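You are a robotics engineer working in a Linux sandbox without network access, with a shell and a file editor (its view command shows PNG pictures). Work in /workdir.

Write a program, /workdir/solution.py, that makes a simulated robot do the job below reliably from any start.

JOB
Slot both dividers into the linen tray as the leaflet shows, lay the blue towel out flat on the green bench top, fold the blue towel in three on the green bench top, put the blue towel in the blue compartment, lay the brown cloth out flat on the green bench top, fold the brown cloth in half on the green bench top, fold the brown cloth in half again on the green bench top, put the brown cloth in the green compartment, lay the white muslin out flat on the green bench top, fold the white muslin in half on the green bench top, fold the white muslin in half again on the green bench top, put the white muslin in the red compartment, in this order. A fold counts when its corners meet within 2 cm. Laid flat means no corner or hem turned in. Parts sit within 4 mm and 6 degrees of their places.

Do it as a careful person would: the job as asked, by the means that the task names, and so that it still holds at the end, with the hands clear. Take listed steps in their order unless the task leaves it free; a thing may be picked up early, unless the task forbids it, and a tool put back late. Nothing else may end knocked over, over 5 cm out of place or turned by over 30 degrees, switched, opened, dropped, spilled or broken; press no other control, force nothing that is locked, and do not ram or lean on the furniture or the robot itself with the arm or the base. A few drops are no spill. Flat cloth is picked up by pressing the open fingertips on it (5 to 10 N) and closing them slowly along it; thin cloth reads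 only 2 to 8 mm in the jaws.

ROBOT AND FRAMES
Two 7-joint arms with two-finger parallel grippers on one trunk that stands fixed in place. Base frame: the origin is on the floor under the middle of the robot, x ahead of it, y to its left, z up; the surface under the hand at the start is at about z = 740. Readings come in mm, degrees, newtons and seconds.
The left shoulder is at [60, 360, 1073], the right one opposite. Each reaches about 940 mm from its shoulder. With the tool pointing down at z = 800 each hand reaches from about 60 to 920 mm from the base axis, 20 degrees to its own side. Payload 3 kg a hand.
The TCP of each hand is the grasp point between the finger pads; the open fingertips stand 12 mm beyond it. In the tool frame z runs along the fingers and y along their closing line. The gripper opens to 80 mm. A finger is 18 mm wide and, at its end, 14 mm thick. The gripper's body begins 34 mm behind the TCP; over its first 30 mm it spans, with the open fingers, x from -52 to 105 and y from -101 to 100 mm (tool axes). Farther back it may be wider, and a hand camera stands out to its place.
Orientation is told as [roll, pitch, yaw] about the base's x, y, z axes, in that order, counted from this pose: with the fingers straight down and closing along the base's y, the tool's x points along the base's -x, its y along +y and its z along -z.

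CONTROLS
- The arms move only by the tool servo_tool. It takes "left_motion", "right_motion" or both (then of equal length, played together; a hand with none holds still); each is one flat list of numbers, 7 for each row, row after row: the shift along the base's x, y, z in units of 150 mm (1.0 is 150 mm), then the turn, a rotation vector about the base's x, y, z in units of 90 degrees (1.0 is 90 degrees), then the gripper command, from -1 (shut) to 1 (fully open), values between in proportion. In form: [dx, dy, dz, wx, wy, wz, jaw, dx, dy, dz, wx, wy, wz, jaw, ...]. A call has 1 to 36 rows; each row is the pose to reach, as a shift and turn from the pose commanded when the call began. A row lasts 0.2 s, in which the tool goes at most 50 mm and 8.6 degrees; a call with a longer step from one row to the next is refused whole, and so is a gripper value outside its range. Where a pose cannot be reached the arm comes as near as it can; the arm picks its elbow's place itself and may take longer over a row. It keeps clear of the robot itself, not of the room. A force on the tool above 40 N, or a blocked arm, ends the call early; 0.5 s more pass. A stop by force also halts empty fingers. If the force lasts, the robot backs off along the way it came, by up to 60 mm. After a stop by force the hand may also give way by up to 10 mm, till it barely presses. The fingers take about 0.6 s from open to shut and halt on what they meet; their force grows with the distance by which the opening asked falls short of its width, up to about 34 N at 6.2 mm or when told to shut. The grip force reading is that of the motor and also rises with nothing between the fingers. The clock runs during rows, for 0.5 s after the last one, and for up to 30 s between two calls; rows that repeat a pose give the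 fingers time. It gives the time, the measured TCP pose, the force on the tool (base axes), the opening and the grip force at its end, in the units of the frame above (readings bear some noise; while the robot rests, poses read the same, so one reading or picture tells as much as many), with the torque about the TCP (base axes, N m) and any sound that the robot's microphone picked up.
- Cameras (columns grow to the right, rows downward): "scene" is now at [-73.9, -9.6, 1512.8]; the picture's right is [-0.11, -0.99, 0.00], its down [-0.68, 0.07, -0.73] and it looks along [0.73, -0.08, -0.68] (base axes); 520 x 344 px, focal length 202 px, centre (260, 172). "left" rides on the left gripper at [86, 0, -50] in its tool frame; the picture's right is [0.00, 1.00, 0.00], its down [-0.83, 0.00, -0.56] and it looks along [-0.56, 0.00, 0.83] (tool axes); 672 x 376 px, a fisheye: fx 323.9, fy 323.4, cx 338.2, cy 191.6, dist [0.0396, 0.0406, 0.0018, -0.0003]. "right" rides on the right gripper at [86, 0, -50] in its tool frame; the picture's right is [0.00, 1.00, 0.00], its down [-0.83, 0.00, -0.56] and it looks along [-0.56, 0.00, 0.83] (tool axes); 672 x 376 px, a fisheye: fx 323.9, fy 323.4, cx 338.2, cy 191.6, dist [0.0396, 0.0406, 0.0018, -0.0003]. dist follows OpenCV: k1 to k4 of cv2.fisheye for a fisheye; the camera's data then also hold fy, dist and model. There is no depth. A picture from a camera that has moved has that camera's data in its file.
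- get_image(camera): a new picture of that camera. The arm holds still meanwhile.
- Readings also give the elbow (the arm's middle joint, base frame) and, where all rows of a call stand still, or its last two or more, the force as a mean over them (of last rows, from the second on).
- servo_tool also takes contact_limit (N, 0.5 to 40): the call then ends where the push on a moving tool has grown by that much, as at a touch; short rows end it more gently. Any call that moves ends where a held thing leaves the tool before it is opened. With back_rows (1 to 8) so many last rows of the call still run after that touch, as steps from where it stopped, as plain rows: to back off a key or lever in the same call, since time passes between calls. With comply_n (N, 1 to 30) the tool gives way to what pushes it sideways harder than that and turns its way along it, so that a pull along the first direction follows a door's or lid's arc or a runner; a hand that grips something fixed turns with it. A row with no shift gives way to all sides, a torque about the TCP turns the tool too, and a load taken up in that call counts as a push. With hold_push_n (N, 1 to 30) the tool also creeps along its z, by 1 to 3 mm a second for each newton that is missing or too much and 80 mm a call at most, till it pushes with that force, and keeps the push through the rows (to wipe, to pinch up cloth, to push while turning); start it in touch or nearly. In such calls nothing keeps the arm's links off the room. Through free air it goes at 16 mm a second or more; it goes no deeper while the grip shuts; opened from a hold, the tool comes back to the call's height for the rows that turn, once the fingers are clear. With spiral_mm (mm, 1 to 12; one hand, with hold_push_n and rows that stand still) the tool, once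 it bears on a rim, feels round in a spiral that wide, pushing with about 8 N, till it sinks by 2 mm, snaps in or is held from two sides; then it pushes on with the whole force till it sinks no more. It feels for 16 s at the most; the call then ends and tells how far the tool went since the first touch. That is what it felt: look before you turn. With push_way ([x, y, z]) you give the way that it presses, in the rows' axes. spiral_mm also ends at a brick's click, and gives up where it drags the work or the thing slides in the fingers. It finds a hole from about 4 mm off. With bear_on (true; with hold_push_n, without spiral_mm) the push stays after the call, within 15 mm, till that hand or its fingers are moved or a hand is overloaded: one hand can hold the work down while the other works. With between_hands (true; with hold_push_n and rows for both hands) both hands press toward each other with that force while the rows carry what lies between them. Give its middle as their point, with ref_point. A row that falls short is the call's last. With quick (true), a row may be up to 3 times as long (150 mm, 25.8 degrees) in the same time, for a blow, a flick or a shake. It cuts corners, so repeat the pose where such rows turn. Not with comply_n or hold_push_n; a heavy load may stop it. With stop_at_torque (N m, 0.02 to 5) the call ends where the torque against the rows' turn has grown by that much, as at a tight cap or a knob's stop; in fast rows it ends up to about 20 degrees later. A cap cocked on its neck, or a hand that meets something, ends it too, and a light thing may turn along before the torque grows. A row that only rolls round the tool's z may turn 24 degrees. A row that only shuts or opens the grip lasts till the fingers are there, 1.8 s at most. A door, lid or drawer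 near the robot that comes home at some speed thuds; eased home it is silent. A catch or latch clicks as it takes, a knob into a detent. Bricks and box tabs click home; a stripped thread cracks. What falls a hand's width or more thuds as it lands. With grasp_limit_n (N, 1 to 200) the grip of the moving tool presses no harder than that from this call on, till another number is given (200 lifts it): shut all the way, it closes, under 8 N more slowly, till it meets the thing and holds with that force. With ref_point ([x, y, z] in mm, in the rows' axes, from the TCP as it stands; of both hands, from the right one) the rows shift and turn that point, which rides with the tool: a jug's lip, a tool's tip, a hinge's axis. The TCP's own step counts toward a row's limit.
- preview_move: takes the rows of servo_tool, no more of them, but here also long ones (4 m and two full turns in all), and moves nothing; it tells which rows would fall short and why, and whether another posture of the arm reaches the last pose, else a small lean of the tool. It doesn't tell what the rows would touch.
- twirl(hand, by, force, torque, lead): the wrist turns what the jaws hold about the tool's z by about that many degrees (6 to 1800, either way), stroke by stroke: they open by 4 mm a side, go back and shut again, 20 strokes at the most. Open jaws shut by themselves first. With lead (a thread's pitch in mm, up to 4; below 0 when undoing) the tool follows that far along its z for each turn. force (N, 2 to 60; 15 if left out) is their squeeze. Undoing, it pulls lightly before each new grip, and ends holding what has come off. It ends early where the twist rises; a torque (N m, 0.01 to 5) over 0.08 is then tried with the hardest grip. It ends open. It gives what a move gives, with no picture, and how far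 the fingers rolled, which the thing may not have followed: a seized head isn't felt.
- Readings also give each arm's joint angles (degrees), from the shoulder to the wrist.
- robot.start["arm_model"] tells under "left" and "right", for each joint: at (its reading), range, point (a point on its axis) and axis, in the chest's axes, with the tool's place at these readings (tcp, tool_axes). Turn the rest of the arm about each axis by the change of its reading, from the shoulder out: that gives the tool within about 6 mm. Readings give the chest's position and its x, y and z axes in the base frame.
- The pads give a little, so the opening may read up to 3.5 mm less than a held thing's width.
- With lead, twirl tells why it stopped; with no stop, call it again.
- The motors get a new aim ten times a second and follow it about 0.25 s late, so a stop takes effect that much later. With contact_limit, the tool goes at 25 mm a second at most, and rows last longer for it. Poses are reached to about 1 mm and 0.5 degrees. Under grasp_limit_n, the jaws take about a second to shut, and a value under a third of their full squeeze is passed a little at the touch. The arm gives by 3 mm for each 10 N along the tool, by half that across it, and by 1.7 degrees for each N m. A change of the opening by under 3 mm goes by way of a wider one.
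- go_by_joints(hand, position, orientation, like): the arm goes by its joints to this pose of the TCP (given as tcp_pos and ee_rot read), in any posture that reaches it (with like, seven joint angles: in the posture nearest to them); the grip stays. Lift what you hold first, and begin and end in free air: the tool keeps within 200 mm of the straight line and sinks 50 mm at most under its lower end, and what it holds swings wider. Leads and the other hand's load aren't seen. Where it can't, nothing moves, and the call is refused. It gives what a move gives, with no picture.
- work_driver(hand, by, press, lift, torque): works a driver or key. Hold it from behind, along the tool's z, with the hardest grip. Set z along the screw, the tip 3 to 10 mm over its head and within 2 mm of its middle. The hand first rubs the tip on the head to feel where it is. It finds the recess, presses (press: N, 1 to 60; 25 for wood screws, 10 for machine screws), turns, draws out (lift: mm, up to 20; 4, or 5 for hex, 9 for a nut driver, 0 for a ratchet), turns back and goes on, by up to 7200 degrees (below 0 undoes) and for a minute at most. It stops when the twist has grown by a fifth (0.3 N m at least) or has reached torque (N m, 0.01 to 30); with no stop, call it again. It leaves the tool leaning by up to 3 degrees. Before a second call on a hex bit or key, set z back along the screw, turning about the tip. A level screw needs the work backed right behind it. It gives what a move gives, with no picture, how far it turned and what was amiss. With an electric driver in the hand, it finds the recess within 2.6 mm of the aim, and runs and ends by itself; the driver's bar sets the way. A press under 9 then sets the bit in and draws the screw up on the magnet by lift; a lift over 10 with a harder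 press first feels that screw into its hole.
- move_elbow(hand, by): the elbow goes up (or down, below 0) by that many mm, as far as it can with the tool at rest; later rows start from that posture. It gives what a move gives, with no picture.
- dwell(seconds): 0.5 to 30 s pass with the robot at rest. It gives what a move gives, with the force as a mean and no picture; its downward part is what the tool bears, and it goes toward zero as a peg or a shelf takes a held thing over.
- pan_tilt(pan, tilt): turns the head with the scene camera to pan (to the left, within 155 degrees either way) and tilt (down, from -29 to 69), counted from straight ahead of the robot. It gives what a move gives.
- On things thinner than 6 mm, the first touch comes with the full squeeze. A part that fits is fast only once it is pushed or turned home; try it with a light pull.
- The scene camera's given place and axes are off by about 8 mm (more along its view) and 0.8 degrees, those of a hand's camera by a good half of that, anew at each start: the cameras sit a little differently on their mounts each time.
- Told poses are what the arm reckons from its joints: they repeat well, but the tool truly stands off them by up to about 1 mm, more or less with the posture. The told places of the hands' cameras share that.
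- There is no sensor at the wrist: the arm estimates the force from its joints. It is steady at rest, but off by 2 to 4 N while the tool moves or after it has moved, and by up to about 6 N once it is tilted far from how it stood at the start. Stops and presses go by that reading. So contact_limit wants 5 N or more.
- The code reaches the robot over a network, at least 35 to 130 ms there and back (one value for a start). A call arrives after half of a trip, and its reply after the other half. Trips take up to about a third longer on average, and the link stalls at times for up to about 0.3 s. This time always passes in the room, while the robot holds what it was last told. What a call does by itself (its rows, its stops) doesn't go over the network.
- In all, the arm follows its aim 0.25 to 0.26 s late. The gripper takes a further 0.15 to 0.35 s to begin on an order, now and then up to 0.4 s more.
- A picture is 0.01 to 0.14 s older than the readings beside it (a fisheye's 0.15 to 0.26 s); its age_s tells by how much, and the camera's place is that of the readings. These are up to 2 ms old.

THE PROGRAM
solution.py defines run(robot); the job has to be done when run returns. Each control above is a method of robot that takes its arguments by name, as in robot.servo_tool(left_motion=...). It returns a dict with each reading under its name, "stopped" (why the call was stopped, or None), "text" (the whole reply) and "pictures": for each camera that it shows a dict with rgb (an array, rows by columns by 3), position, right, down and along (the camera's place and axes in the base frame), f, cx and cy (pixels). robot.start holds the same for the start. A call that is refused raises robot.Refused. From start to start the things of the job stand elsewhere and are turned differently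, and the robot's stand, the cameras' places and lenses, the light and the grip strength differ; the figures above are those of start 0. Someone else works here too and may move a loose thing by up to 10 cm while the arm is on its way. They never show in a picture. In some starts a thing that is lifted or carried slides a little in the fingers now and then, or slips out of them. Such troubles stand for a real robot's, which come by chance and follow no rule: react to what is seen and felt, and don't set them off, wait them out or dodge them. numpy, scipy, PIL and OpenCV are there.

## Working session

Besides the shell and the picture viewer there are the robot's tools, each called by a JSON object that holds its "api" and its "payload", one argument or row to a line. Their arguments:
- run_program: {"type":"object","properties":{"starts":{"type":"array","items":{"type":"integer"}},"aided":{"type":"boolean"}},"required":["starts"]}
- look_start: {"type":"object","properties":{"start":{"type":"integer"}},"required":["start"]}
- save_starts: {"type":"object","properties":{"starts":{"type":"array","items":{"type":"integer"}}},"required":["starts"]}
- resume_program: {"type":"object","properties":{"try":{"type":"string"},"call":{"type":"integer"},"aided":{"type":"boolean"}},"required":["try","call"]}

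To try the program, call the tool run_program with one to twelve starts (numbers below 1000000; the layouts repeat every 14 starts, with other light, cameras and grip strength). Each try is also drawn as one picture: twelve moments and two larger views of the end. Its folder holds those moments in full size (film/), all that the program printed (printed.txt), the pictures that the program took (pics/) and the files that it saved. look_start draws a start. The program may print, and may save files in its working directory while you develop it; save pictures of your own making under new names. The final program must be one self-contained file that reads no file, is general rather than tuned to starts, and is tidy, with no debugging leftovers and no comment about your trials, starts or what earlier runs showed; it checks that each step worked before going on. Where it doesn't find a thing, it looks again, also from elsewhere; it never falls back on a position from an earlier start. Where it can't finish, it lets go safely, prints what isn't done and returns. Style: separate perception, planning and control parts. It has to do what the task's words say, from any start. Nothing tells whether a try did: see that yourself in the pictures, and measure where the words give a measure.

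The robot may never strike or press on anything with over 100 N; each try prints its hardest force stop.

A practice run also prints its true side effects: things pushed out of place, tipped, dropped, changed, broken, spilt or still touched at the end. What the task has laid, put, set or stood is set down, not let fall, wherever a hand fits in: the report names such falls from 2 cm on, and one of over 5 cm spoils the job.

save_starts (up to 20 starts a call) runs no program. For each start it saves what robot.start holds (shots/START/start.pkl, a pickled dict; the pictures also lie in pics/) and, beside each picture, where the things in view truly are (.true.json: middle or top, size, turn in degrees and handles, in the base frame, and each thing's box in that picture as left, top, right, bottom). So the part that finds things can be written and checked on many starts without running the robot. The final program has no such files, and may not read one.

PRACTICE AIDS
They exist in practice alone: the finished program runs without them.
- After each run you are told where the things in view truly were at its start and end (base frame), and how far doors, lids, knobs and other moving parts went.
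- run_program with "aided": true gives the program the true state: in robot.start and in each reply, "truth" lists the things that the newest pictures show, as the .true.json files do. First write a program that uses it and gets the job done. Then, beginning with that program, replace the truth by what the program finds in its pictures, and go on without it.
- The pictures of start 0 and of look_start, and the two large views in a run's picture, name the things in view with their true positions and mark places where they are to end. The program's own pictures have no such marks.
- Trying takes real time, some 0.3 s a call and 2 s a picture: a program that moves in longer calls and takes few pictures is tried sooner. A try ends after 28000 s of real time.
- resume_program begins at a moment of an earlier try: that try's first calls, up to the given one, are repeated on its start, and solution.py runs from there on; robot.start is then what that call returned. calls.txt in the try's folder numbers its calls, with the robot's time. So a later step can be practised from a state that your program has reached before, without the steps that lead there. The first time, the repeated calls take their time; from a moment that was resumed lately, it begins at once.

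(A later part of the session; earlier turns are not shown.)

{"api": "run_program", "payload": {
  "starts": [0,1,2,3,4,5,6,7,8,9,10,11],
  "aided": true
}}

```text
start 0: the program ran to its end; ended at 507 s after 298 calls; force stops 0; side effects: none; picture: runs/030_start0/film.png
truly, at the start (base frame, mm): long divider middle [783.0, -336.0, 761.0], turned -92.0 degrees; short divider middle [917.0, -207.0, 761.0], turned 4.0 degrees; blue towel middle [682.0, -182.0, 758.0], its own corners [[754.0, -91.0, 752.0], [655.0, -137.0, 741.0], [665.0, -208.0, 794.0], [711.0, -249.0, 741.0]], 24% lying open; green bench top top [913.0, -195.0, 740.0], turned -90.0 degrees; blue compartment top [756.0, -666.0, 746.0], turned -90.0 degrees; brown cloth middle [751.0, 73.0, 757.0], its own corners [[823.0, 69.0, 741.0], [734.0, 164.0, 767.0], [641.0, 83.0, 741.0], [829.0, -28.0, 741.0]], 35% lying open; green compartment top [847.0, -483.0, 746.0], turned -90.0 degrees; white muslin middle [728.0, 319.0, 756.0], its own corners [[786.0, 326.0, 741.0], [716.0, 360.0, 741.0], [587.0, 330.0, 741.0], [787.0, 220.0, 741.0]], 38% lying open; red compartment top [664.0, -483.0, 746.0], turned -90.0 degrees; linen tray middle [756.0, -575.0, 760.0], turned -90.0 degrees; gift box left front ear middle [623.0, -359.0, 581.0], turned to -0.0 degrees (shut 90.0, open 0.0); gift box left side middle [623.0, -257.0, 581.0], turned to 0.0 degrees (shut 90.0, open 0.0)
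truly, at the end (base frame, mm): long divider middle [767.0, -574.0, 767.0], turned -90.0 degrees; short divider middle [767.0, -483.0, 767.0], turned 0.0 degrees; blue towel middle [752.0, -661.0, 750.0], its own corners [[620.0, -727.0, 750.0], [913.0, -683.0, 747.0], [870.0, -590.0, 747.0], [606.0, -600.0, 747.0]], 37% lying open; green bench top top [913.0, -195.0, 740.0], turned -90.0 degrees; blue compartment top [767.0, -665.0, 746.0], turned -90.0 degrees; brown cloth middle [702.0, -90.0, 742.0], its own corners [[820.0, -242.0, 751.0], [848.0, 11.0, 741.0], [587.0, 63.0, 741.0], [558.0, -199.0, 749.0]], 96% lying open; green compartment top [858.0, -482.0, 746.0], turned -90.0 degrees; white muslin middle [728.0, 318.0, 754.0], its own corners [[786.0, 326.0, 741.0], [716.0, 360.0, 741.0], [583.0, 328.0, 741.0], [787.0, 218.0, 741.0]], 40% lying open; red compartment top [675.0, -482.0, 746.0], turned -90.0 degrees; gift box left back ear middle [624.0, -155.0, 581.0], turned to 0.0 degrees (shut 90.0, open 0.0); gift box left side middle [623.0, -257.0, 581.0], turned to 0.0 degrees (shut 90.0, open 0.0); gift box left lid wing middle [634.0, -54.0, 581.0], turned to 0.0 degrees (shut 90.0, open 0.0); gift box left front ear middle [623.0, -359.0, 581.0], turned to -0.0 degrees (shut 90.0, open 0.0); linen tray middle [767.0, -574.0, 760.0], turned -90.0 degrees
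truly, parts that move: gift box left front ear turns from 90 (shut) to 0 (open) degrees: -0 at the start, -0 to -0 on the way, -0 at the end; gift box left side turns from 90 (shut) to 0 (open) degrees: 0 at the start, 0 to 0 on the way, 0 at the end; gift box left back ear turns from 90 (shut) to 0 (open) degrees: 0 at the start, 0 to 0 on the way, 0 at the end; gift box left lid wing turns from 90 (shut) to 0 (open) degrees: 0 at the start, 0 to 0 on the way, 0 at the end

start 1: the program ran to its end; ended at 501 s after 278 calls; force stops 0; side effects: none; picture: runs/030_start1/film.png
truly, at the start (base frame, mm): long divider middle [767.0, -244.0, 761.0], turned -93.0 degrees; short divider middle [872.0, -72.0, 761.0], turned -10.0 degrees; blue towel middle [721.0, -78.0, 759.0], its own corners [[780.0, 25.0, 743.0], [694.0, -36.0, 741.0], [650.0, -92.0, 775.0], [830.0, -178.0, 741.0]], 29% lying open; blue compartment top [756.0, -566.0, 746.0], turned -90.0 degrees; brown cloth middle [740.0, 169.0, 757.0], its own corners [[821.0, 200.0, 741.0], [735.0, 267.0, 767.0], [635.0, 155.0, 741.0], [835.0, 87.0, 742.0]], 38% lying open; green compartment top [847.0, -383.0, 746.0], turned -90.0 degrees; white muslin middle [725.0, 428.0, 755.0], its own corners [[781.0, 446.0, 741.0], [722.0, 487.0, 752.0], [581.0, 422.0, 741.0], [795.0, 344.0, 741.0]], 37% lying open; red compartment top [664.0, -383.0, 746.0], turned -90.0 degrees; linen tray middle [756.0, -475.0, 760.0], turned -90.0 degrees; gift box left front ear middle [623.0, -259.0, 581.0], turned to -0.0 degrees (shut 90.0, open 0.0); gift box left lid wing middle [634.0, 46.0, 581.0], turned to 0.0 degrees (shut 90.0, open 0.0); gift box left side middle [623.0, -157.0, 581.0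], turned to 0.0 degrees (shut 90.0, open 0.0)
truly, at the end (base frame, mm): long divider middle [759.0, -478.0, 767.0], turned -90.0 degrees; short divider middle [759.0, -386.0, 767.0], turned 0.0 degrees; blue towel middle [740.0, -1.0, 742.0], its own corners [[549.0, 153.0, 747.0], [536.0, -137.0, 753.0], [936.0, -154.0, 742.0], [941.0, 110.0, 741.0]], 95% lying open; green bench top top [913.0, -95.0, 740.0], turned -90.0 degrees; blue compartment top [760.0, -569.0, 746.0], turned -90.0 degrees; brown cloth middle [880.0, 392.0, 757.0], its own corners [[879.0, 453.0, 741.0], [793.0, 397.0, 741.0], [802.0, 388.0, 742.0], [906.0, 319.0, 741.0]], 23% lying open; green compartment top [851.0, -386.0, 746.0], turned -90.0 degrees; white muslin middle [725.0, 428.0, 755.0], its own corners [[781.0, 446.0, 741.0], [722.0, 487.0, 752.0], [581.0, 422.0, 741.0], [795.0, 344.0, 741.0]], 37% lying open; red compartment top [668.0, -386.0, 746.0], turned -90.0 degrees; gift box left lid wing middle [634.0, 46.0, 581.0], turned to 0.0 degrees (shut 90.0, open 0.0); gift box left back ear middle [624.0, -55.0, 581.0], turned to 0.0 degrees (shut 90.0, open 0.0); tray leaflet middle [1113.0, -192.0, 873.0], turned -76.0 degrees; gift box left side middle [623.0, -157.0, 581.0], turned to 0.0 degrees (shut 90.0, open 0.0); gift box left front ear middle [623.0, -259.0, 581.0], turned to -0.0 degrees (shut 90.0, open 0.0)
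truly, parts that move: gift box left front ear turns from 90 (shut) to 0 (open) degrees: -0 at the start, -0 to -0 on the way, -0 at the end; gift box left lid wing turns from 90 (shut) to 0 (open) degrees: 0 at the start, 0 to 0 on the way, 0 at the end; gift box left side turns from 90 (shut) to 0 (open) degrees: 0 at the start, 0 to 0 on the way, 0 at the end; gift box left back ear turns from 90 (shut) to 0 (open) degrees: 0 at the start, 0 to 0 on the way, 0 at the end

start 2: the program ran to its end; ended at 508 s after 307 calls; force stops 0; side effects: none; picture: runs/030_start2/film.png
truly, at the start (base frame, mm): long divider middle [787.0, -335.0, 761.0], turned -88.0 degrees; short divider middle [913.0, -191.0, 761.0], turned -23.0 degrees; blue towel middle [672.0, -175.0, 756.0], its own corners [[741.0, -86.0, 741.0], [646.0, -120.0, 741.0], [622.0, -197.0, 794.0], [769.0, -284.0, 741.0]], 28% lying open; green bench top top [913.0, -195.0, 740.0], turned -90.0 degrees; blue compartment top [756.0, -666.0, 746.0], turned -90.0 degrees; brown cloth middle [796.0, 91.0, 755.0], its own corners [[876.0, 143.0, 741.0], [755.0, 180.0, 768.0], [690.0, 69.0, 741.0], [893.0, -3.0, 742.0]], 38% lying open; green compartment top [847.0, -483.0, 746.0], turned -90.0 degrees; white muslin middle [714.0, 287.0, 755.0], its own corners [[792.0, 309.0, 741.0], [724.0, 347.0, 749.0], [572.0, 301.0, 741.0], [772.0, 172.0, 741.0]], 40% lying open; red compartment top [664.0, -483.0, 746.0], turned -90.0 degrees
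truly, at the end (base frame, mm): long divider middle [759.0, -575.0, 767.0], turned -90.0 degrees; short divider middle [758.0, -484.0, 767.0], turned 1.0 degrees; blue towel middle [724.0, -653.0, 771.0], its own corners [[699.0, -676.0, 747.0], [668.0, -604.0, 747.0], [719.0, -621.0, 763.0], [808.0, -654.0, 748.0]], 18% lying open; green bench top top [913.0, -195.0, 740.0], turned -90.0 degrees; blue compartment top [759.0, -666.0, 746.0], turned -89.0 degrees; brown cloth middle [750.0, -48.0, 745.0], its own corners [[692.0, 5.0, 745.0], [770.0, -226.0, 751.0], [653.0, -87.0, 741.0], [771.0, 131.0, 741.0]], 44% lying open; green compartment top [849.0, -482.0, 746.0], turned -89.0 degrees; white muslin middle [657.0, -484.0, 749.0], its own corners [[730.0, -428.0, 747.0], [727.0, -421.0, 747.0], [721.0, -419.0, 756.0], [718.0, -422.0, 747.0]], 27% lying open; red compartment top [666.0, -484.0, 746.0], turned -89.0 degrees; gift box left side middle [623.0, -257.0, 581.0], turned to 0.0 degrees (shut 90.0, open 0.0); gift box left back ear middle [624.0, -155.0, 581.0], turned to 0.0 degrees (shut 90.0, open 0.0); gift box left lid wing middle [634.0, -54.0, 581.0], turned to 0.0 degrees (shut 90.0, open 0.0); gift box left front ear middle [623.0, -359.0, 581.0], turned to -0.0 degrees (shut 90.0, open 0.0); tray leaflet middle [1125.0, -299.0, 873.0], turned -96.0 degrees; linen tray middle [758.0, -575.0, 760.0], turned -89.0 degrees
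truly, parts that move: gift box left front ear turns from 90 (shut) to 0 (open) degrees: -0 at the start, -0 to -0 on the way, -0 at the end; gift box left side turns from 90 (shut) to 0 (open) degrees: 0 at the start, 0 to 0 on the way, 0 at the end; gift box left back ear turns from 90 (shut) to 0 (open) degrees: 0 at the start, 0 to 0 on the way, 0 at the end; gift box left lid wing turns from 90 (shut) to 0 (open) degrees: 0 at the start, 0 to 0 on the way, 0 at the end

start 3: the program ran to its end; ended at 512 s after 291 calls; force stops 0; side effects: none; picture: runs/030_start3/film.png
truly, at the start (base frame, mm): long divider middle [763.0, -334.0, 761.0], turned -87.0 degrees; short divider middle [890.0, -216.0, 761.0], turned 27.0 degrees; blue towel middle [686.0, -165.0, 759.0], its own corners [[763.0, -83.0, 742.0], [663.0, -123.0, 741.0], [628.0, -143.0, 768.0], [775.0, -251.0, 741.0]], 24% lying open; green bench top top [913.0, -195.0, 740.0], turned -90.0 degrees; blue compartment top [756.0, -666.0, 746.0], turned -90.0 degrees; brown cloth middle [796.0, 91.0, 755.0], its own corners [[876.0, 143.0, 741.0], [755.0, 180.0, 768.0], [690.0, 69.0, 741.0], [893.0, -3.0, 742.0]], 38% lying open; green compartment top [847.0, -483.0, 746.0], turned -90.0 degrees; white muslin middle [714.0, 287.0, 755.0], its own corners [[792.0, 309.0, 741.0], [724.0, 347.0, 749.0], [572.0, 301.0, 741.0], [772.0, 172.0, 741.0]], 40% lying open; red compartment top [664.0, -483.0, 746.0], turned -90.0 degrees; linen tray middle [756.0, -575.0, 760.0], turned -90.0 degrees
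truly, at the end (base frame, mm): long divider middle [762.0, -578.0, 767.0], turned -90.0 degrees; short divider middle [762.0, -488.0, 767.0], turned 0.0 degrees; blue towel middle [748.0, -665.0, 752.0], its own corners [[606.0, -730.0, 749.0], [900.0, -698.0, 749.0], [855.0, -587.0, 747.0], [612.0, -656.0, 747.0]], 33% lying open; green bench top top [913.0, -195.0, 740.0], turned -90.0 degrees; blue compartment top [762.0, -669.0, 746.0], turned -90.0 degrees; brown cloth middle [620.0, -81.0, 739.0], its own corners [[763.0, 43.0, 746.0], [519.0, 52.0, 715.0], [518.0, -204.0, 688.0], [725.0, -226.0, 752.0]], 82% lying open; green compartment top [853.0, -486.0, 746.0], turned -90.0 degrees; white muslin middle [713.0, 286.0, 754.0], its own corners [[792.0, 309.0, 741.0], [724.0, 347.0, 749.0], [571.0, 302.0, 741.0], [768.0, 166.0, 741.0]], 42% lying open; red compartment top [670.0, -487.0, 746.0], turned -90.0 degrees; gift box left side middle [623.0, -257.0, 581.0], turned to 0.0 degrees (shut 90.0, open 0.0); gift box left front ear middle [623.0, -359.0, 581.0], turned to -0.0 degrees (shut 90.0, open 0.0)
truly, parts that move: gift box left front ear turns from 90 (shut) to 0 (open) degrees: -0 at the start, -0 to -0 on the way, -0 at the end; gift box left side turns from 90 (shut) to 0 (open) degrees: 0 at the start, 0 to 0 on the way, 0 at the end; gift box left back ear turns from 90 (shut) to 0 (open) degrees: 0 at the start, 0 to 0 on the way, 0 at the end; gift box left lid wing turns from 90 (shut) to 0 (open) degrees: 0 at the start, 0 to 0 on the way, 0 at the end

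start 4: the program ran to its end; ended at 529 s after 321 calls; force stops 0; side effects: none; picture: runs/030_start4/film.png
truly, at the start (base frame, mm): long divider middle [781.0, -344.0, 761.0], turned -96.0 degrees; short divider middle [909.0, -158.0, 761.0], turned 16.0 degrees; blue towel middle [677.0, -174.0, 758.0], its own corners [[745.0, -74.0, 741.0], [649.0, -130.0, 741.0], [614.0, -191.0, 782.0], [779.0, -253.0, 741.0]], 27% lying open; green bench top top [913.0, -195.0, 740.0], turned -90.0 degrees; blue compartment top [756.0, -666.0, 746.0], turned -90.0 degrees; brown cloth middle [820.0, 72.0, 756.0], its own corners [[867.0, 102.0, 741.0], [813.0, 166.0, 772.0], [714.0, 77.0, 741.0], [894.0, -38.0, 742.0]], 35% lying open; green compartment top [847.0, -483.0, 746.0], turned -90.0 degrees; white muslin middle [707.0, 315.0, 755.0], its own corners [[767.0, 330.0, 741.0], [709.0, 364.0, 742.0], [562.0, 316.0, 741.0], [773.0, 213.0, 741.0]], 40% lying open; red compartment top [664.0, -483.0, 746.0], turned -90.0 degrees; linen tray middle [756.0, -575.0, 760.0], turned -90.0 degrees
truly, at the end (base frame, mm): long divider middle [750.0, -578.0, 767.0], turned -89.0 degrees; short divider middle [750.0, -488.0, 767.0], turned 1.0 degrees; green bench top top [913.0, -195.0, 740.0], turned -90.0 degrees; brown cloth middle [817.0, -489.0, 754.0], its own corners [[875.0, -517.0, 747.0], [874.0, -559.0, 747.0], [883.0, -552.0, 749.0], [857.0, -561.0, 747.0]], 23% lying open; green compartment top [841.0, -485.0, 746.0], turned -89.0 degrees; white muslin middle [652.0, -37.0, 743.0], its own corners [[720.0, -100.0, 741.0], [714.0, -105.0, 741.0], [718.0, -103.0, 741.0], [717.0, -104.0, 743.0]], 24% lying open; red compartment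 top [658.0, -488.0, 746.0], turned -89.0 degrees; gift box left lid wing middle [634.0, -54.0, 581.0], turned to 0.0 degrees (shut 90.0, open 0.0); gift box left back ear middle [624.0, -155.0, 581.0], turned to 0.0 degrees (shut 90.0, open 0.0); gift box left side middle [623.0, -257.0, 581.0], turned to 0.0 degrees (shut 90.0, open 0.0); gift box left front ear middle [623.0, -359.0, 581.0], turned to -0.0 degrees (shut 90.0, open 0.0); tray leaflet middle [1089.0, -260.0, 873.0], turned -91.0 degrees
truly, parts that move: gift box left front ear turns from 90 (shut) to 0 (open) degrees: -0 at the start, -0 to -0 on the way, -0 at the end; gift box left side turns from 90 (shut) to 0 (open) degrees: 0 at the start, 0 to 0 on the way, 0 at the end; gift box left back ear turns from 90 (shut) to 0 (open) degrees: 0 at the start, 0 to 0 on the way, 0 at the end; gift box left lid wing turns from 90 (shut) to 0 (open) degrees: 0 at the start, 0 to 0 on the way, 0 at the end

start 5: the program ran to its end; ended at 508 s after 296 calls; force stops 0; side effects: none; picture: runs/030_start5/film.png
truly, at the start (base frame, mm): long divider middle [745.0, -336.0, 761.0], turned -88.0 degrees; short divider middle [897.0, -150.0, 761.0], turned -10.0 degrees; blue towel middle [713.0, -184.0, 758.0], its own corners [[783.0, -79.0, 741.0], [674.0, -122.0, 741.0], [659.0, -182.0, 783.0], [770.0, -229.0, 741.0]], 26% lying open; green bench top top [913.0, -195.0, 740.0], turned -90.0 degrees; blue compartment top [756.0, -666.0, 746.0], turned -90.0 degrees; brown cloth middle [768.0, 59.0, 756.0], its own corners [[838.0, 99.0, 741.0], [757.0, 159.0, 766.0], [649.0, 34.0, 741.0], [869.0, -18.0, 742.0]], 36% lying open; green compartment top [847.0, -483.0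, 746.0], turned -90.0 degrees; white muslin middle [714.0, 287.0, 755.0], its own corners [[792.0, 309.0, 741.0], [724.0, 347.0, 749.0], [572.0, 301.0, 741.0], [772.0, 172.0, 741.0]], 40% lying open; red compartment top [664.0, -483.0, 746.0], turned -90.0 degrees
truly, at the end (base frame, mm): long divider middle [761.0, -575.0, 767.0], turned -90.0 degrees; short divider middle [761.0, -484.0, 767.0], turned 0.0 degrees; blue towel middle [765.0, -663.0, 770.0], its own corners [[844.0, -657.0, 747.0], [694.0, -634.0, 747.0], [634.0, -648.0, 747.0], [809.0, -738.0, 747.0]], 18% lying open; green bench top top [913.0, -195.0, 740.0], turned -90.0 degrees; blue compartment top [761.0, -666.0, 746.0], turned -90.0 degrees; brown cloth middle [882.0, 276.0, 759.0], its own corners [[919.0, 304.0, 740.0], [822.0, 234.0, 742.0], [805.0, 233.0, 742.0], [924.0, 203.0, 741.0]], 18% lying open; green compartment top [852.0, -483.0, 746.0], turned -90.0 degrees; white muslin middle [656.0, -45.0, 743.0], its own corners [[727.0, -169.0, 743.0], [707.0, 97.0, 754.0], [719.0, 83.0, 745.0], [709.0, -189.0, 750.0]], 51% lying open; red compartment top [669.0, -483.0, 746.0], turned -90.0 degrees; gift box left back ear middle [624.0, -155.0, 581.0], turned to 0.0 degrees (shut 90.0, open 0.0); gift box left side middle [623.0, -257.0, 581.0], turned to 0.0 degrees (shut 90.0, open 0.0); gift box left lid wing middle [634.0, -54.0, 581.0], turned to 0.0 degrees (shut 90.0, open 0.0); gift box left front ear middle [623.0, -359.0, 581.0], turned to -0.0 degrees (shut 90.0, open 0.0); linen tray middle [761.0, -575.0, 760.0], turned -90.0 degrees; tray leaflet middle [1124.0, -280.0, 873.0], turned -76.0 degrees
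truly, parts that move: gift box left front ear turns from 90 (shut) to 0 (open) degrees: -0 at the start, -0 to -0 on the way, -0 at the end; gift box left side turns from 90 (shut) to 0 (open) degrees: 0 at the start, 0 to 0 on the way, 0 at the end; gift box left back ear turns from 90 (shut) to 0 (open) degrees: 0 at the start, 0 to 0 on the way, 0 at the end; gift box left lid wing turns from 90 (shut) to 0 (open) degrees: 0 at the start, 0 to 0 on the way, 0 at the end

start 6: the program ran to its end; ended at 503 s after 313 calls; force stops 0; side effects: none; picture: runs/030_start6/film.png
truly, at the start (base frame, mm): long divider middle [764.0, -382.0, 761.0], turned -92.0 degrees; short divider middle [856.0, -245.0, 761.0], turned 2.0 degrees; blue towel middle [674.0, -221.0, 760.0], its own corners [[748.0, -128.0, 741.0], [649.0, -179.0, 741.0], [621.0, -246.0, 788.0], [773.0, -281.0, 741.0]], 25% lying open; green bench top top [913.0, -245.0, 740.0], turned -90.0 degrees; blue compartment top [756.0, -716.0, 746.0], turned -90.0 degrees; brown cloth middle [731.0, 2.0, 755.0], its own corners [[795.0, 43.0, 741.0], [662.0, 82.0, 762.0], [634.0, 1.0, 741.0], [830.0, -86.0, 741.0]], 36% lying open; green compartment top [847.0, -533.0, 746.0], turned -90.0 degrees; white muslin middle [729.0, 286.0, 755.0], its own corners [[780.0, 300.0, 741.0], [715.0, 338.0, 741.0], [590.0, 276.0, 741.0], [794.0, 214.0, 741.0]], 31% lying open; red compartment top [664.0, -533.0, 746.0], turned -90.0 degrees
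truly, at the end (base frame, mm): long divider middle [761.0, -626.0, 767.0], turned -90.0 degrees; short divider middle [761.0, -534.0, 767.0], turned 0.0 degrees; blue towel middle [698.0, -32.0, 742.0], its own corners [[869.0, -167.0, 741.0], [842.0, 121.0, 752.0], [712.0, 104.0, 743.0], [693.0, -192.0, 742.0]], 68% lying open; green bench top top [913.0, -245.0, 740.0], turned -90.0 degrees; blue compartment top [761.0, -717.0, 746.0], turned -90.0 degrees; brown cloth middle [881.0, 224.0, 760.0], its own corners [[843.0, 230.0, 741.0], [823.0, 262.0, 748.0], [824.0, 228.0, 742.0], [942.0, 173.0, 741.0]], 21% lying open; green compartment top [852.0, -534.0, 746.0], turned -90.0 degrees; white muslin middle [729.0, 286.0, 755.0], its own corners [[780.0, 300.0, 741.0], [715.0, 338.0, 741.0], [590.0, 276.0, 741.0], [794.0, 214.0, 741.0]], 31% lying open; red compartment top [669.0, -534.0, 746.0], turned -90.0 degrees; gift box left back ear middle [624.0, -205.0, 581.0], turned to 0.0 degrees (shut 90.0, open 0.0); gift box left lid wing middle [634.0, -104.0, 581.0], turned to 0.0 degrees (shut 90.0, open 0.0); gift box left side middle [623.0, -307.0, 581.0], turned to 0.0 degrees (shut 90.0, open 0.0); gift box left front ear middle [623.0, -409.0, 581.0], turned to -0.0 degrees (shut 90.0, open 0.0)
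truly, parts that move: gift box left front ear turns from 90 (shut) to 0 (open) degrees: -0 at the start, -0 to -0 on the way, -0 at the end; gift box left side turns from 90 (shut) to 0 (open) degrees: 0 at the start, 0 to 0 on the way, 0 at the end; gift box left back ear turns from 90 (shut) to 0 (open) degrees: 0 at the start, 0 to 0 on the way, 0 at the end; gift box left lid wing turns from 90 (shut) to 0 (open) degrees: 0 at the start, 0 to 0 on the way, 0 at the end

start 7: the program ran to its end; ended at 514 s after 288 calls; force stops 0; side effects: none; picture: runs/030_start7/film.png
truly, at the start (base frame, mm): long divider middle [721.0, -338.0, 761.0], turned -92.0 degrees; short divider middle [899.0, -173.0, 761.0], turned 18.0 degrees; blue towel middle [694.0, -177.0, 758.0], its own corners [[747.0, -75.0, 741.0], [673.0, -130.0, 741.0], [632.0, -197.0, 789.0], [798.0, -273.0, 741.0]], 28% lying open; green bench top top [913.0, -195.0, 740.0], turned -90.0 degrees; blue compartment top [756.0, -666.0, 746.0], turned -90.0 degrees; brown cloth middle [807.0, 51.0, 755.0], its own corners [[875.0, 88.0, 741.0], [774.0, 151.0, 767.0], [690.0, 49.0, 741.0], [888.0, -59.0, 742.0]], 38% lying open; green compartment top [847.0, -483.0, 746.0], turned -90.0 degrees; white muslin middle [721.0, 315.0, 758.0], its own corners [[797.0, 335.0, 741.0], [732.0, 373.0, 747.0], [614.0, 317.0, 741.0], [781.0, 210.0, 741.0]], 31% lying open; red compartment top [664.0, -483.0, 746.0], turned -90.0 degrees
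truly, at the end (base frame, mm): long divider middle [761.0, -577.0, 767.0], turned -90.0 degrees; short divider middle [761.0, -485.0, 767.0], turned 0.0 degrees; blue towel middle [787.0, -663.0, 772.0], its own corners [[841.0, -687.0, 747.0], [775.0, -704.0, 747.0], [641.0, -648.0, 777.0], [841.0, -720.0, 747.0]], 17% lying open; green bench top top [913.0, -195.0, 740.0], turned -90.0 degrees; blue compartment top [761.0, -668.0, 746.0], turned -90.0 degrees; brown cloth middle [746.0, -68.0, 743.0], its own corners [[826.0, 68.0, 750.0], [614.0, 60.0, 741.0], [621.0, -210.0, 741.0], [833.0, -197.0, 753.0]], 85% lying open; green compartment top [852.0, -485.0, 746.0], turned -90.0 degrees; white muslin middle [721.0, 315.0, 758.0], its own corners [[797.0, 335.0, 741.0], [732.0, 373.0, 747.0], [614.0, 317.0, 741.0], [781.0, 210.0, 741.0]], 31% lying open; red compartment top [669.0, -485.0, 746.0], turned -90.0 degrees; gift box left back ear middle [624.0, -155.0, 581.0], turned to 0.0 degrees (shut 90.0, open 0.0); gift box left side middle [623.0, -257.0, 581.0], turned to 0.0 degrees (shut 90.0, open 0.0); gift box left lid wing middle [634.0, -54.0, 581.0], turned to 0.0 degrees (shut 90.0, open 0.0); tray leaflet middle [1123.0, -338.0, 873.0], turned -85.0 degrees; gift box left front ear middle [623.0, -359.0, 581.0], turned to -0.0 degrees (shut 90.0, open 0.0); linen tray middle [761.0, -576.0, 760.0], turned -90.0 degrees
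truly, parts that move: gift box left front ear turns from 90 (shut) to 0 (open) degrees: -0 at the start, -0 to -0 on the way, -0 at the end; gift box left side turns from 90 (shut) to 0 (open) degrees: 0 at the start, 0 to 0 on the way, 0 at the end; gift box left back ear turns from 90 (shut) to 0 (open) degrees: 0 at the start, 0 to 0 on the way, 0 at the end; gift box left lid wing turns from 90 (shut) to 0 (open) degrees: 0 at the start, 0 to 0 on the way, 0 at the end

start 8: the program ran to its end; ended at 522 s after 299 calls; force stops 0; side effects: none; picture: runs/030_start8/film.png
truly, at the start (base frame, mm): long divider middle [761.0, -332.0, 761.0], turned -88.0 degrees; short divider middle [917.0, -175.0, 761.0], turned 28.0 degrees; blue towel middle [694.0, -177.0, 758.0], its own corners [[747.0, -75.0, 741.0], [673.0, -130.0, 741.0], [632.0, -197.0, 789.0], [798.0, -273.0, 741.0]], 28% lying open; green bench top top [913.0, -195.0, 740.0], turned -90.0 degrees; blue compartment top [756.0, -666.0, 746.0], turned -90.0 degrees; brown cloth middle [776.0, 62.0, 757.0], its own corners [[840.0, 96.0, 741.0], [747.0, 164.0, 768.0], [677.0, 61.0, 745.0], [831.0, -22.0, 741.0]], 34% lying open; green compartment top [847.0, -483.0, 746.0], turned -90.0 degrees; white muslin middle [748.0, 314.0, 758.0], its own corners [[812.0, 323.0, 741.0], [754.0, 369.0, 742.0], [640.0, 316.0, 742.0], [814.0, 223.0, 741.0]], 30% lying open; red compartment top [664.0, -483.0, 746.0], turned -90.0 degrees
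truly, at the end (base frame, mm): long divider middle [763.0, -586.0, 767.0], turned -90.0 degrees; short divider middle [762.0, -495.0, 767.0], turned 0.0 degrees; blue towel middle [769.0, -676.0, 771.0], its own corners [[846.0, -707.0, 747.0], [751.0, -714.0, 747.0], [665.0, -659.0, 747.0], [848.0, -711.0, 747.0]], 16% lying open; green bench top top [913.0, -195.0, 740.0], turned -90.0 degrees; blue compartment top [762.0, -677.0, 746.0], turned -90.0 degrees; brown cloth middle [882.0, 295.0, 758.0], its own corners [[870.0, 353.0, 741.0], [804.0, 280.0, 742.0], [810.0, 292.0, 742.0], [922.0, 237.0, 741.0]], 19% lying open; green compartment top [854.0, -494.0, 746.0], turned -90.0 degrees; white muslin middle [741.0, -57.0, 743.0], its own corners [[829.0, -196.0, 741.0], [818.0, 56.0, 741.0], [617.0, 84.0, 742.0], [610.0, -181.0, 741.0]], 84% lying open; red compartment top [671.0, -494.0, 746.0], turned -90.0 degrees; gift box left back ear middle [624.0, -155.0, 581.0], turned to 0.0 degrees (shut 90.0, open 0.0); gift box left side middle [623.0, -257.0, 581.0], turned to 0.0 degrees (shut 90.0, open 0.0); gift box left lid wing middle [634.0, -54.0, 581.0], turned to 0.0 degrees (shut 90.0, open 0.0); tray leaflet middle [1127.0, -320.0, 873.0], turned -89.0 degrees; gift box left front ear middle [623.0, -359.0, 581.0], turned to -0.0 degrees (shut 90.0, open 0.0); linen tray middle [762.0, -586.0, 760.0], turned -90.0 degrees
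truly, parts that move: gift box left front ear turns from 90 (shut) to 0 (open) degrees: -0 at the start, -0 to -0 on the way, -0 at the end; gift box left side turns from 90 (shut) to 0 (open) degrees: 0 at the start, 0 to 0 on the way, 0 at the end; gift box left back ear turns from 90 (shut) to 0 (open) degrees: 0 at the start, 0 to 0 on the way, 0 at the end; gift box left lid wing turns from 90 (shut) to 0 (open) degrees: 0 at the start, 0 to 0 on the way, 0 at the end

start 9: the program ran to its end; ended at 525 s after 313 calls; force stops 2, the hardest at 40 N; side effects: none; picture: runs/030_start9/film.png
truly, at the start (base frame, mm): long divider middle [749.0, -235.0, 761.0], turned -92.0 degrees; short divider middle [856.0, -101.0, 761.0], turned -23.0 degrees; blue towel middle [726.0, -78.0, 758.0], its own corners [[799.0, 28.0, 749.0], [699.0, -31.0, 741.0], [679.0, -116.0, 788.0], [784.0, -156.0, 741.0]], 29% lying open; green bench top top [913.0, -95.0, 740.0], turned -90.0 degrees; blue compartment top [756.0, -566.0, 746.0], turned -90.0 degrees; brown cloth middle [770.0, 180.0, 758.0], its own corners [[854.0, 245.0, 745.0], [758.0, 256.0, 773.0], [723.0, 196.0, 741.0], [852.0, 79.0, 741.0]], 31% lying open; green compartment top [847.0, -383.0, 746.0], turned -90.0 degrees; white muslin middle [719.0, 424.0, 755.0], its own corners [[772.0, 436.0, 741.0], [704.0, 466.0, 752.0], [572.0, 409.0, 744.0], [797.0, 357.0, 741.0]], 37% lying open; red compartment top [664.0, -383.0, 746.0], turned -90.0 degrees; linen tray middle [756.0, -475.0, 760.0], turned -90.0 degrees
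truly, at the end (base frame, mm): long divider middle [758.0, -476.0, 767.0], turned -90.0 degrees; short divider middle [758.0, -385.0, 767.0], turned 0.0 degrees; blue towel middle [667.0, -34.0, 746.0], its own corners [[615.0, 204.0, 743.0], [613.0, 4.0, 741.0], [708.0, -243.0, 741.0], [788.0, -31.0, 742.0]], 48% lying open; green bench top top [913.0, -95.0, 740.0], turned -90.0 degrees; blue compartment top [759.0, -567.0, 746.0], turned -90.0 degrees; brown cloth middle [891.0, 391.0, 759.0], its own corners [[954.0, 406.0, 741.0], [821.0, 398.0, 764.0], [819.0, 389.0, 741.0], [950.0, 322.0, 743.0]], 22% lying open; green compartment top [850.0, -384.0, 746.0], turned -90.0 degrees; white muslin middle [719.0, 424.0, 755.0], its own corners [[772.0, 436.0, 741.0], [704.0, 466.0, 752.0], [572.0, 409.0, 744.0], [797.0, 357.0, 741.0]], 37% lying open; red compartment top [667.0, -384.0, 746.0], turned -90.0 degrees; linen tray middle [758.0, -476.0, 760.0], turned -90.0 degrees; gift box left front ear middle [623.0, -259.0, 581.0], turned to -0.0 degrees (shut 90.0, open 0.0); gift box left side middle [623.0, -157.0, 581.0], turned to 0.0 degrees (shut 90.0, open 0.0); gift box left back ear middle [624.0, -55.0, 581.0], turned to 0.0 degrees (shut 90.0, open 0.0); gift box left lid wing middle [634.0, 46.0, 581.0], turned to 0.0 degrees (shut 90.0, open 0.0); tray leaflet middle [1118.0, -206.0, 873.0], turned -87.0 degrees
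truly, parts that move: gift box left front ear turns from 90 (shut) to 0 (open) degrees: -0 at the start, -0 to -0 on the way, -0 at the end; gift box left side turns from 90 (shut) to 0 (open) degrees: 0 at the start, 0 to 0 on the way, 0 at the end; gift box left back ear turns from 90 (shut) to 0 (open) degrees: 0 at the start, 0 to 0 on the way, 0 at the end; gift box left lid wing turns from 90 (shut) to 0 (open) degrees: 0 at the start, 0 to 0 on the way, 0 at the end

start 10: the program ran to its end; ended at 521 s after 326 calls; force stops 0; side effects: none; picture: runs/030_start10/film.png
truly, at the start (base frame, mm): long divider middle [739.0, -344.0, 761.0], turned -87.0 degrees; short divider middle [907.0, -209.0, 761.0], turned 9.0 degrees; blue towel middle [645.0, -164.0, 758.0], its own corners [[707.0, -63.0, 742.0], [617.0, -109.0, 741.0], [588.0, -194.0, 785.0], [688.0, -234.0, 741.0]], 26% lying open; green bench top top [913.0, -195.0, 740.0], turned -90.0 degrees; blue compartment top [756.0, -666.0, 746.0], turned -90.0 degrees; brown cloth middle [732.0, 77.0, 756.0], its own corners [[802.0, 107.0, 741.0], [715.0, 141.0, 772.0], [626.0, 65.0, 741.0], [825.0, -15.0, 742.0]], 34% lying open; green compartment top [847.0, -483.0, 746.0], turned -90.0 degrees; white muslin middle [708.0, 318.0, 756.0], its own corners [[767.0, 334.0, 741.0], [712.0, 359.0, 741.0], [592.0, 333.0, 742.0], [772.0, 222.0, 741.0]], 33% lying open; red compartment top [664.0, -483.0, 746.0], turned -90.0 degrees
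truly, at the end (base frame, mm): long divider middle [759.0, -579.0, 767.0], turned -90.0 degrees; short divider middle [759.0, -487.0, 767.0], turned 0.0 degrees; blue towel middle [764.0, -663.0, 771.0], its own corners [[845.0, -660.0, 747.0], [729.0, -656.0, 747.0], [641.0, -611.0, 747.0], [837.0, -740.0, 747.0]], 19% lying open; green bench top top [913.0, -195.0, 740.0], turned -90.0 degrees; blue compartment top [760.0, -670.0, 746.0], turned -90.0 degrees; brown cloth middle [637.0, -60.0, 740.0], its own corners [[521.0, -209.0, 728.0], [522.0, 65.0, 716.0], [759.0, 88.0, 743.0], [745.0, -148.0, 741.0]], 92% lying open; green compartment top [851.0, -487.0, 746.0], turned -90.0 degrees; white muslin middle [708.0, 318.0, 756.0], its own corners [[767.0, 334.0, 741.0], [712.0, 359.0, 741.0], [592.0, 333.0, 742.0], [772.0, 222.0, 741.0]], 33% lying open; red compartment top [668.0, -487.0, 746.0], turned -90.0 degrees; gift box left back ear middle [624.0, -155.0, 581.0], turned to 0.0 degrees (shut 90.0, open 0.0); gift box left side middle [623.0, -257.0, 581.0], turned to 0.0 degrees (shut 90.0, open 0.0); gift box left lid wing middle [634.0, -54.0, 581.0], turned to 0.0 degrees (shut 90.0, open 0.0); gift box left front ear middle [623.0, -359.0, 581.0], turned to -0.0 degrees (shut 90.0, open 0.0)
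truly, parts that move: gift box left front ear turns from 90 (shut) to 0 (open) degrees: -0 at the start, -0 to -0 on the way, -0 at the end; gift box left side turns from 90 (shut) to 0 (open) degrees: 0 at the start, 0 to 0 on the way, 0 at the end; gift box left back ear turns from 90 (shut) to 0 (open) degrees: 0 at the start, 0 to 0 on the way, 0 at the end; gift box left lid wing turns from 90 (shut) to 0 (open) degrees: 0 at the start, 0 to 0 on the way, 0 at the end

start 11: the program ran to its end; ended at 520 s after 302 calls; force stops 2, the hardest at 40 N; side effects: none; picture: runs/030_start11/film.png
truly, at the start (base frame, mm): long divider middle [726.0, -336.0, 761.0], turned -88.0 degrees; short divider middle [876.0, -176.0, 761.0], turned 29.0 degrees; blue towel middle [744.0, -174.0, 757.0], its own corners [[817.0, -67.0, 741.0], [725.0, -119.0, 741.0], [573.0, -269.0, 741.0], [795.0, -251.0, 742.0]], 34% lying open; green bench top top [913.0, -195.0, 740.0], turned -90.0 degrees; blue compartment top [756.0, -666.0, 746.0], turned -90.0 degrees; brown cloth middle [764.0, 56.0, 755.0], its own corners [[844.0, 109.0, 741.0], [736.0, 132.0, 775.0], [661.0, 43.0, 746.0], [866.0, -31.0, 742.0]], 39% lying open; green compartment top [847.0, -483.0, 746.0], turned -90.0 degrees; white muslin middle [692.0, 319.0, 755.0], its own corners [[760.0, 345.0, 741.0], [692.0, 378.0, 749.0], [543.0, 315.0, 742.0], [753.0, 225.0, 741.0]], 39% lying open; red compartment top [664.0, -483.0, 746.0], turned -90.0 degrees; linen tray middle [756.0, -575.0, 760.0], turned -90.0 degrees; gift box left front ear middle [623.0, -359.0, 581.0], turned to -0.0 degrees (shut 90.0, open 0.0); gift box left side middle [623.0, -257.0, 581.0], turned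 to 0.0 degrees (shut 90.0, open 0.0)
truly, at the end (base frame, mm): long divider middle [758.0, -578.0, 767.0], turned -90.0 degrees; short divider middle [759.0, -487.0, 767.0], turned 0.0 degrees; blue towel middle [740.0, -660.0, 773.0], its own corners [[783.0, -719.0, 747.0], [693.0, -610.0, 747.0], [722.0, -617.0, 751.0], [817.0, -640.0, 747.0]], 15% lying open; green bench top top [913.0, -195.0, 740.0], turned -90.0 degrees; blue compartment top [759.0, -669.0, 746.0], turned -90.0 degrees; brown cloth middle [878.0, 283.0, 759.0], its own corners [[858.0, 347.0, 751.0], [807.0, 237.0, 747.0], [809.0, 318.0, 749.0], [888.0, 253.0, 741.0]], 18% lying open; green compartment top [850.0, -486.0, 746.0], turned -90.0 degrees; white muslin middle [717.0, -76.0, 742.0], its own corners [[844.0, 69.0, 741.0], [843.0, -202.0, 742.0], [593.0, -223.0, 741.0], [580.0, 49.0, 759.0]], 97% lying open; red compartment top [667.0, -486.0, 746.0], turned -90.0 degrees; gift box left back ear middle [624.0, -155.0, 581.0], turned to 0.0 degrees (shut 90.0, open 0.0); tray leaflet middle [1121.0, -317.0, 873.0], turned -88.0 degrees; gift box left side middle [623.0, -257.0, 581.0], turned to 0.0 degrees (shut 90.0, open 0.0); gift box left lid wing middle [634.0, -54.0, 581.0], turned to 0.0 degrees (shut 90.0, open 0.0); gift box left front ear middle [623.0, -359.0, 581.0], turned to -0.0 degrees (shut 90.0, open 0.0); linen tray middle [759.0, -578.0, 760.0], turned -90.0 degrees
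truly, parts that move: gift box left front ear turns from 90 (shut) to 0 (open) degrees: -0 at the start, -0 to -0 on the way, -0 at the end; gift box left side turns from 90 (shut) to 0 (open) degrees: 0 at the start, 0 to 0 on the way, 0 at the end; gift box left back ear turns from 90 (shut) to 0 (open) degrees: 0 at the start, 0 to 0 on the way, 0 at the end; gift box left lid wing turns from 90 (shut) to 0 (open) degrees: 0 at the start, 0 to 0 on the way, 0 at the end
```

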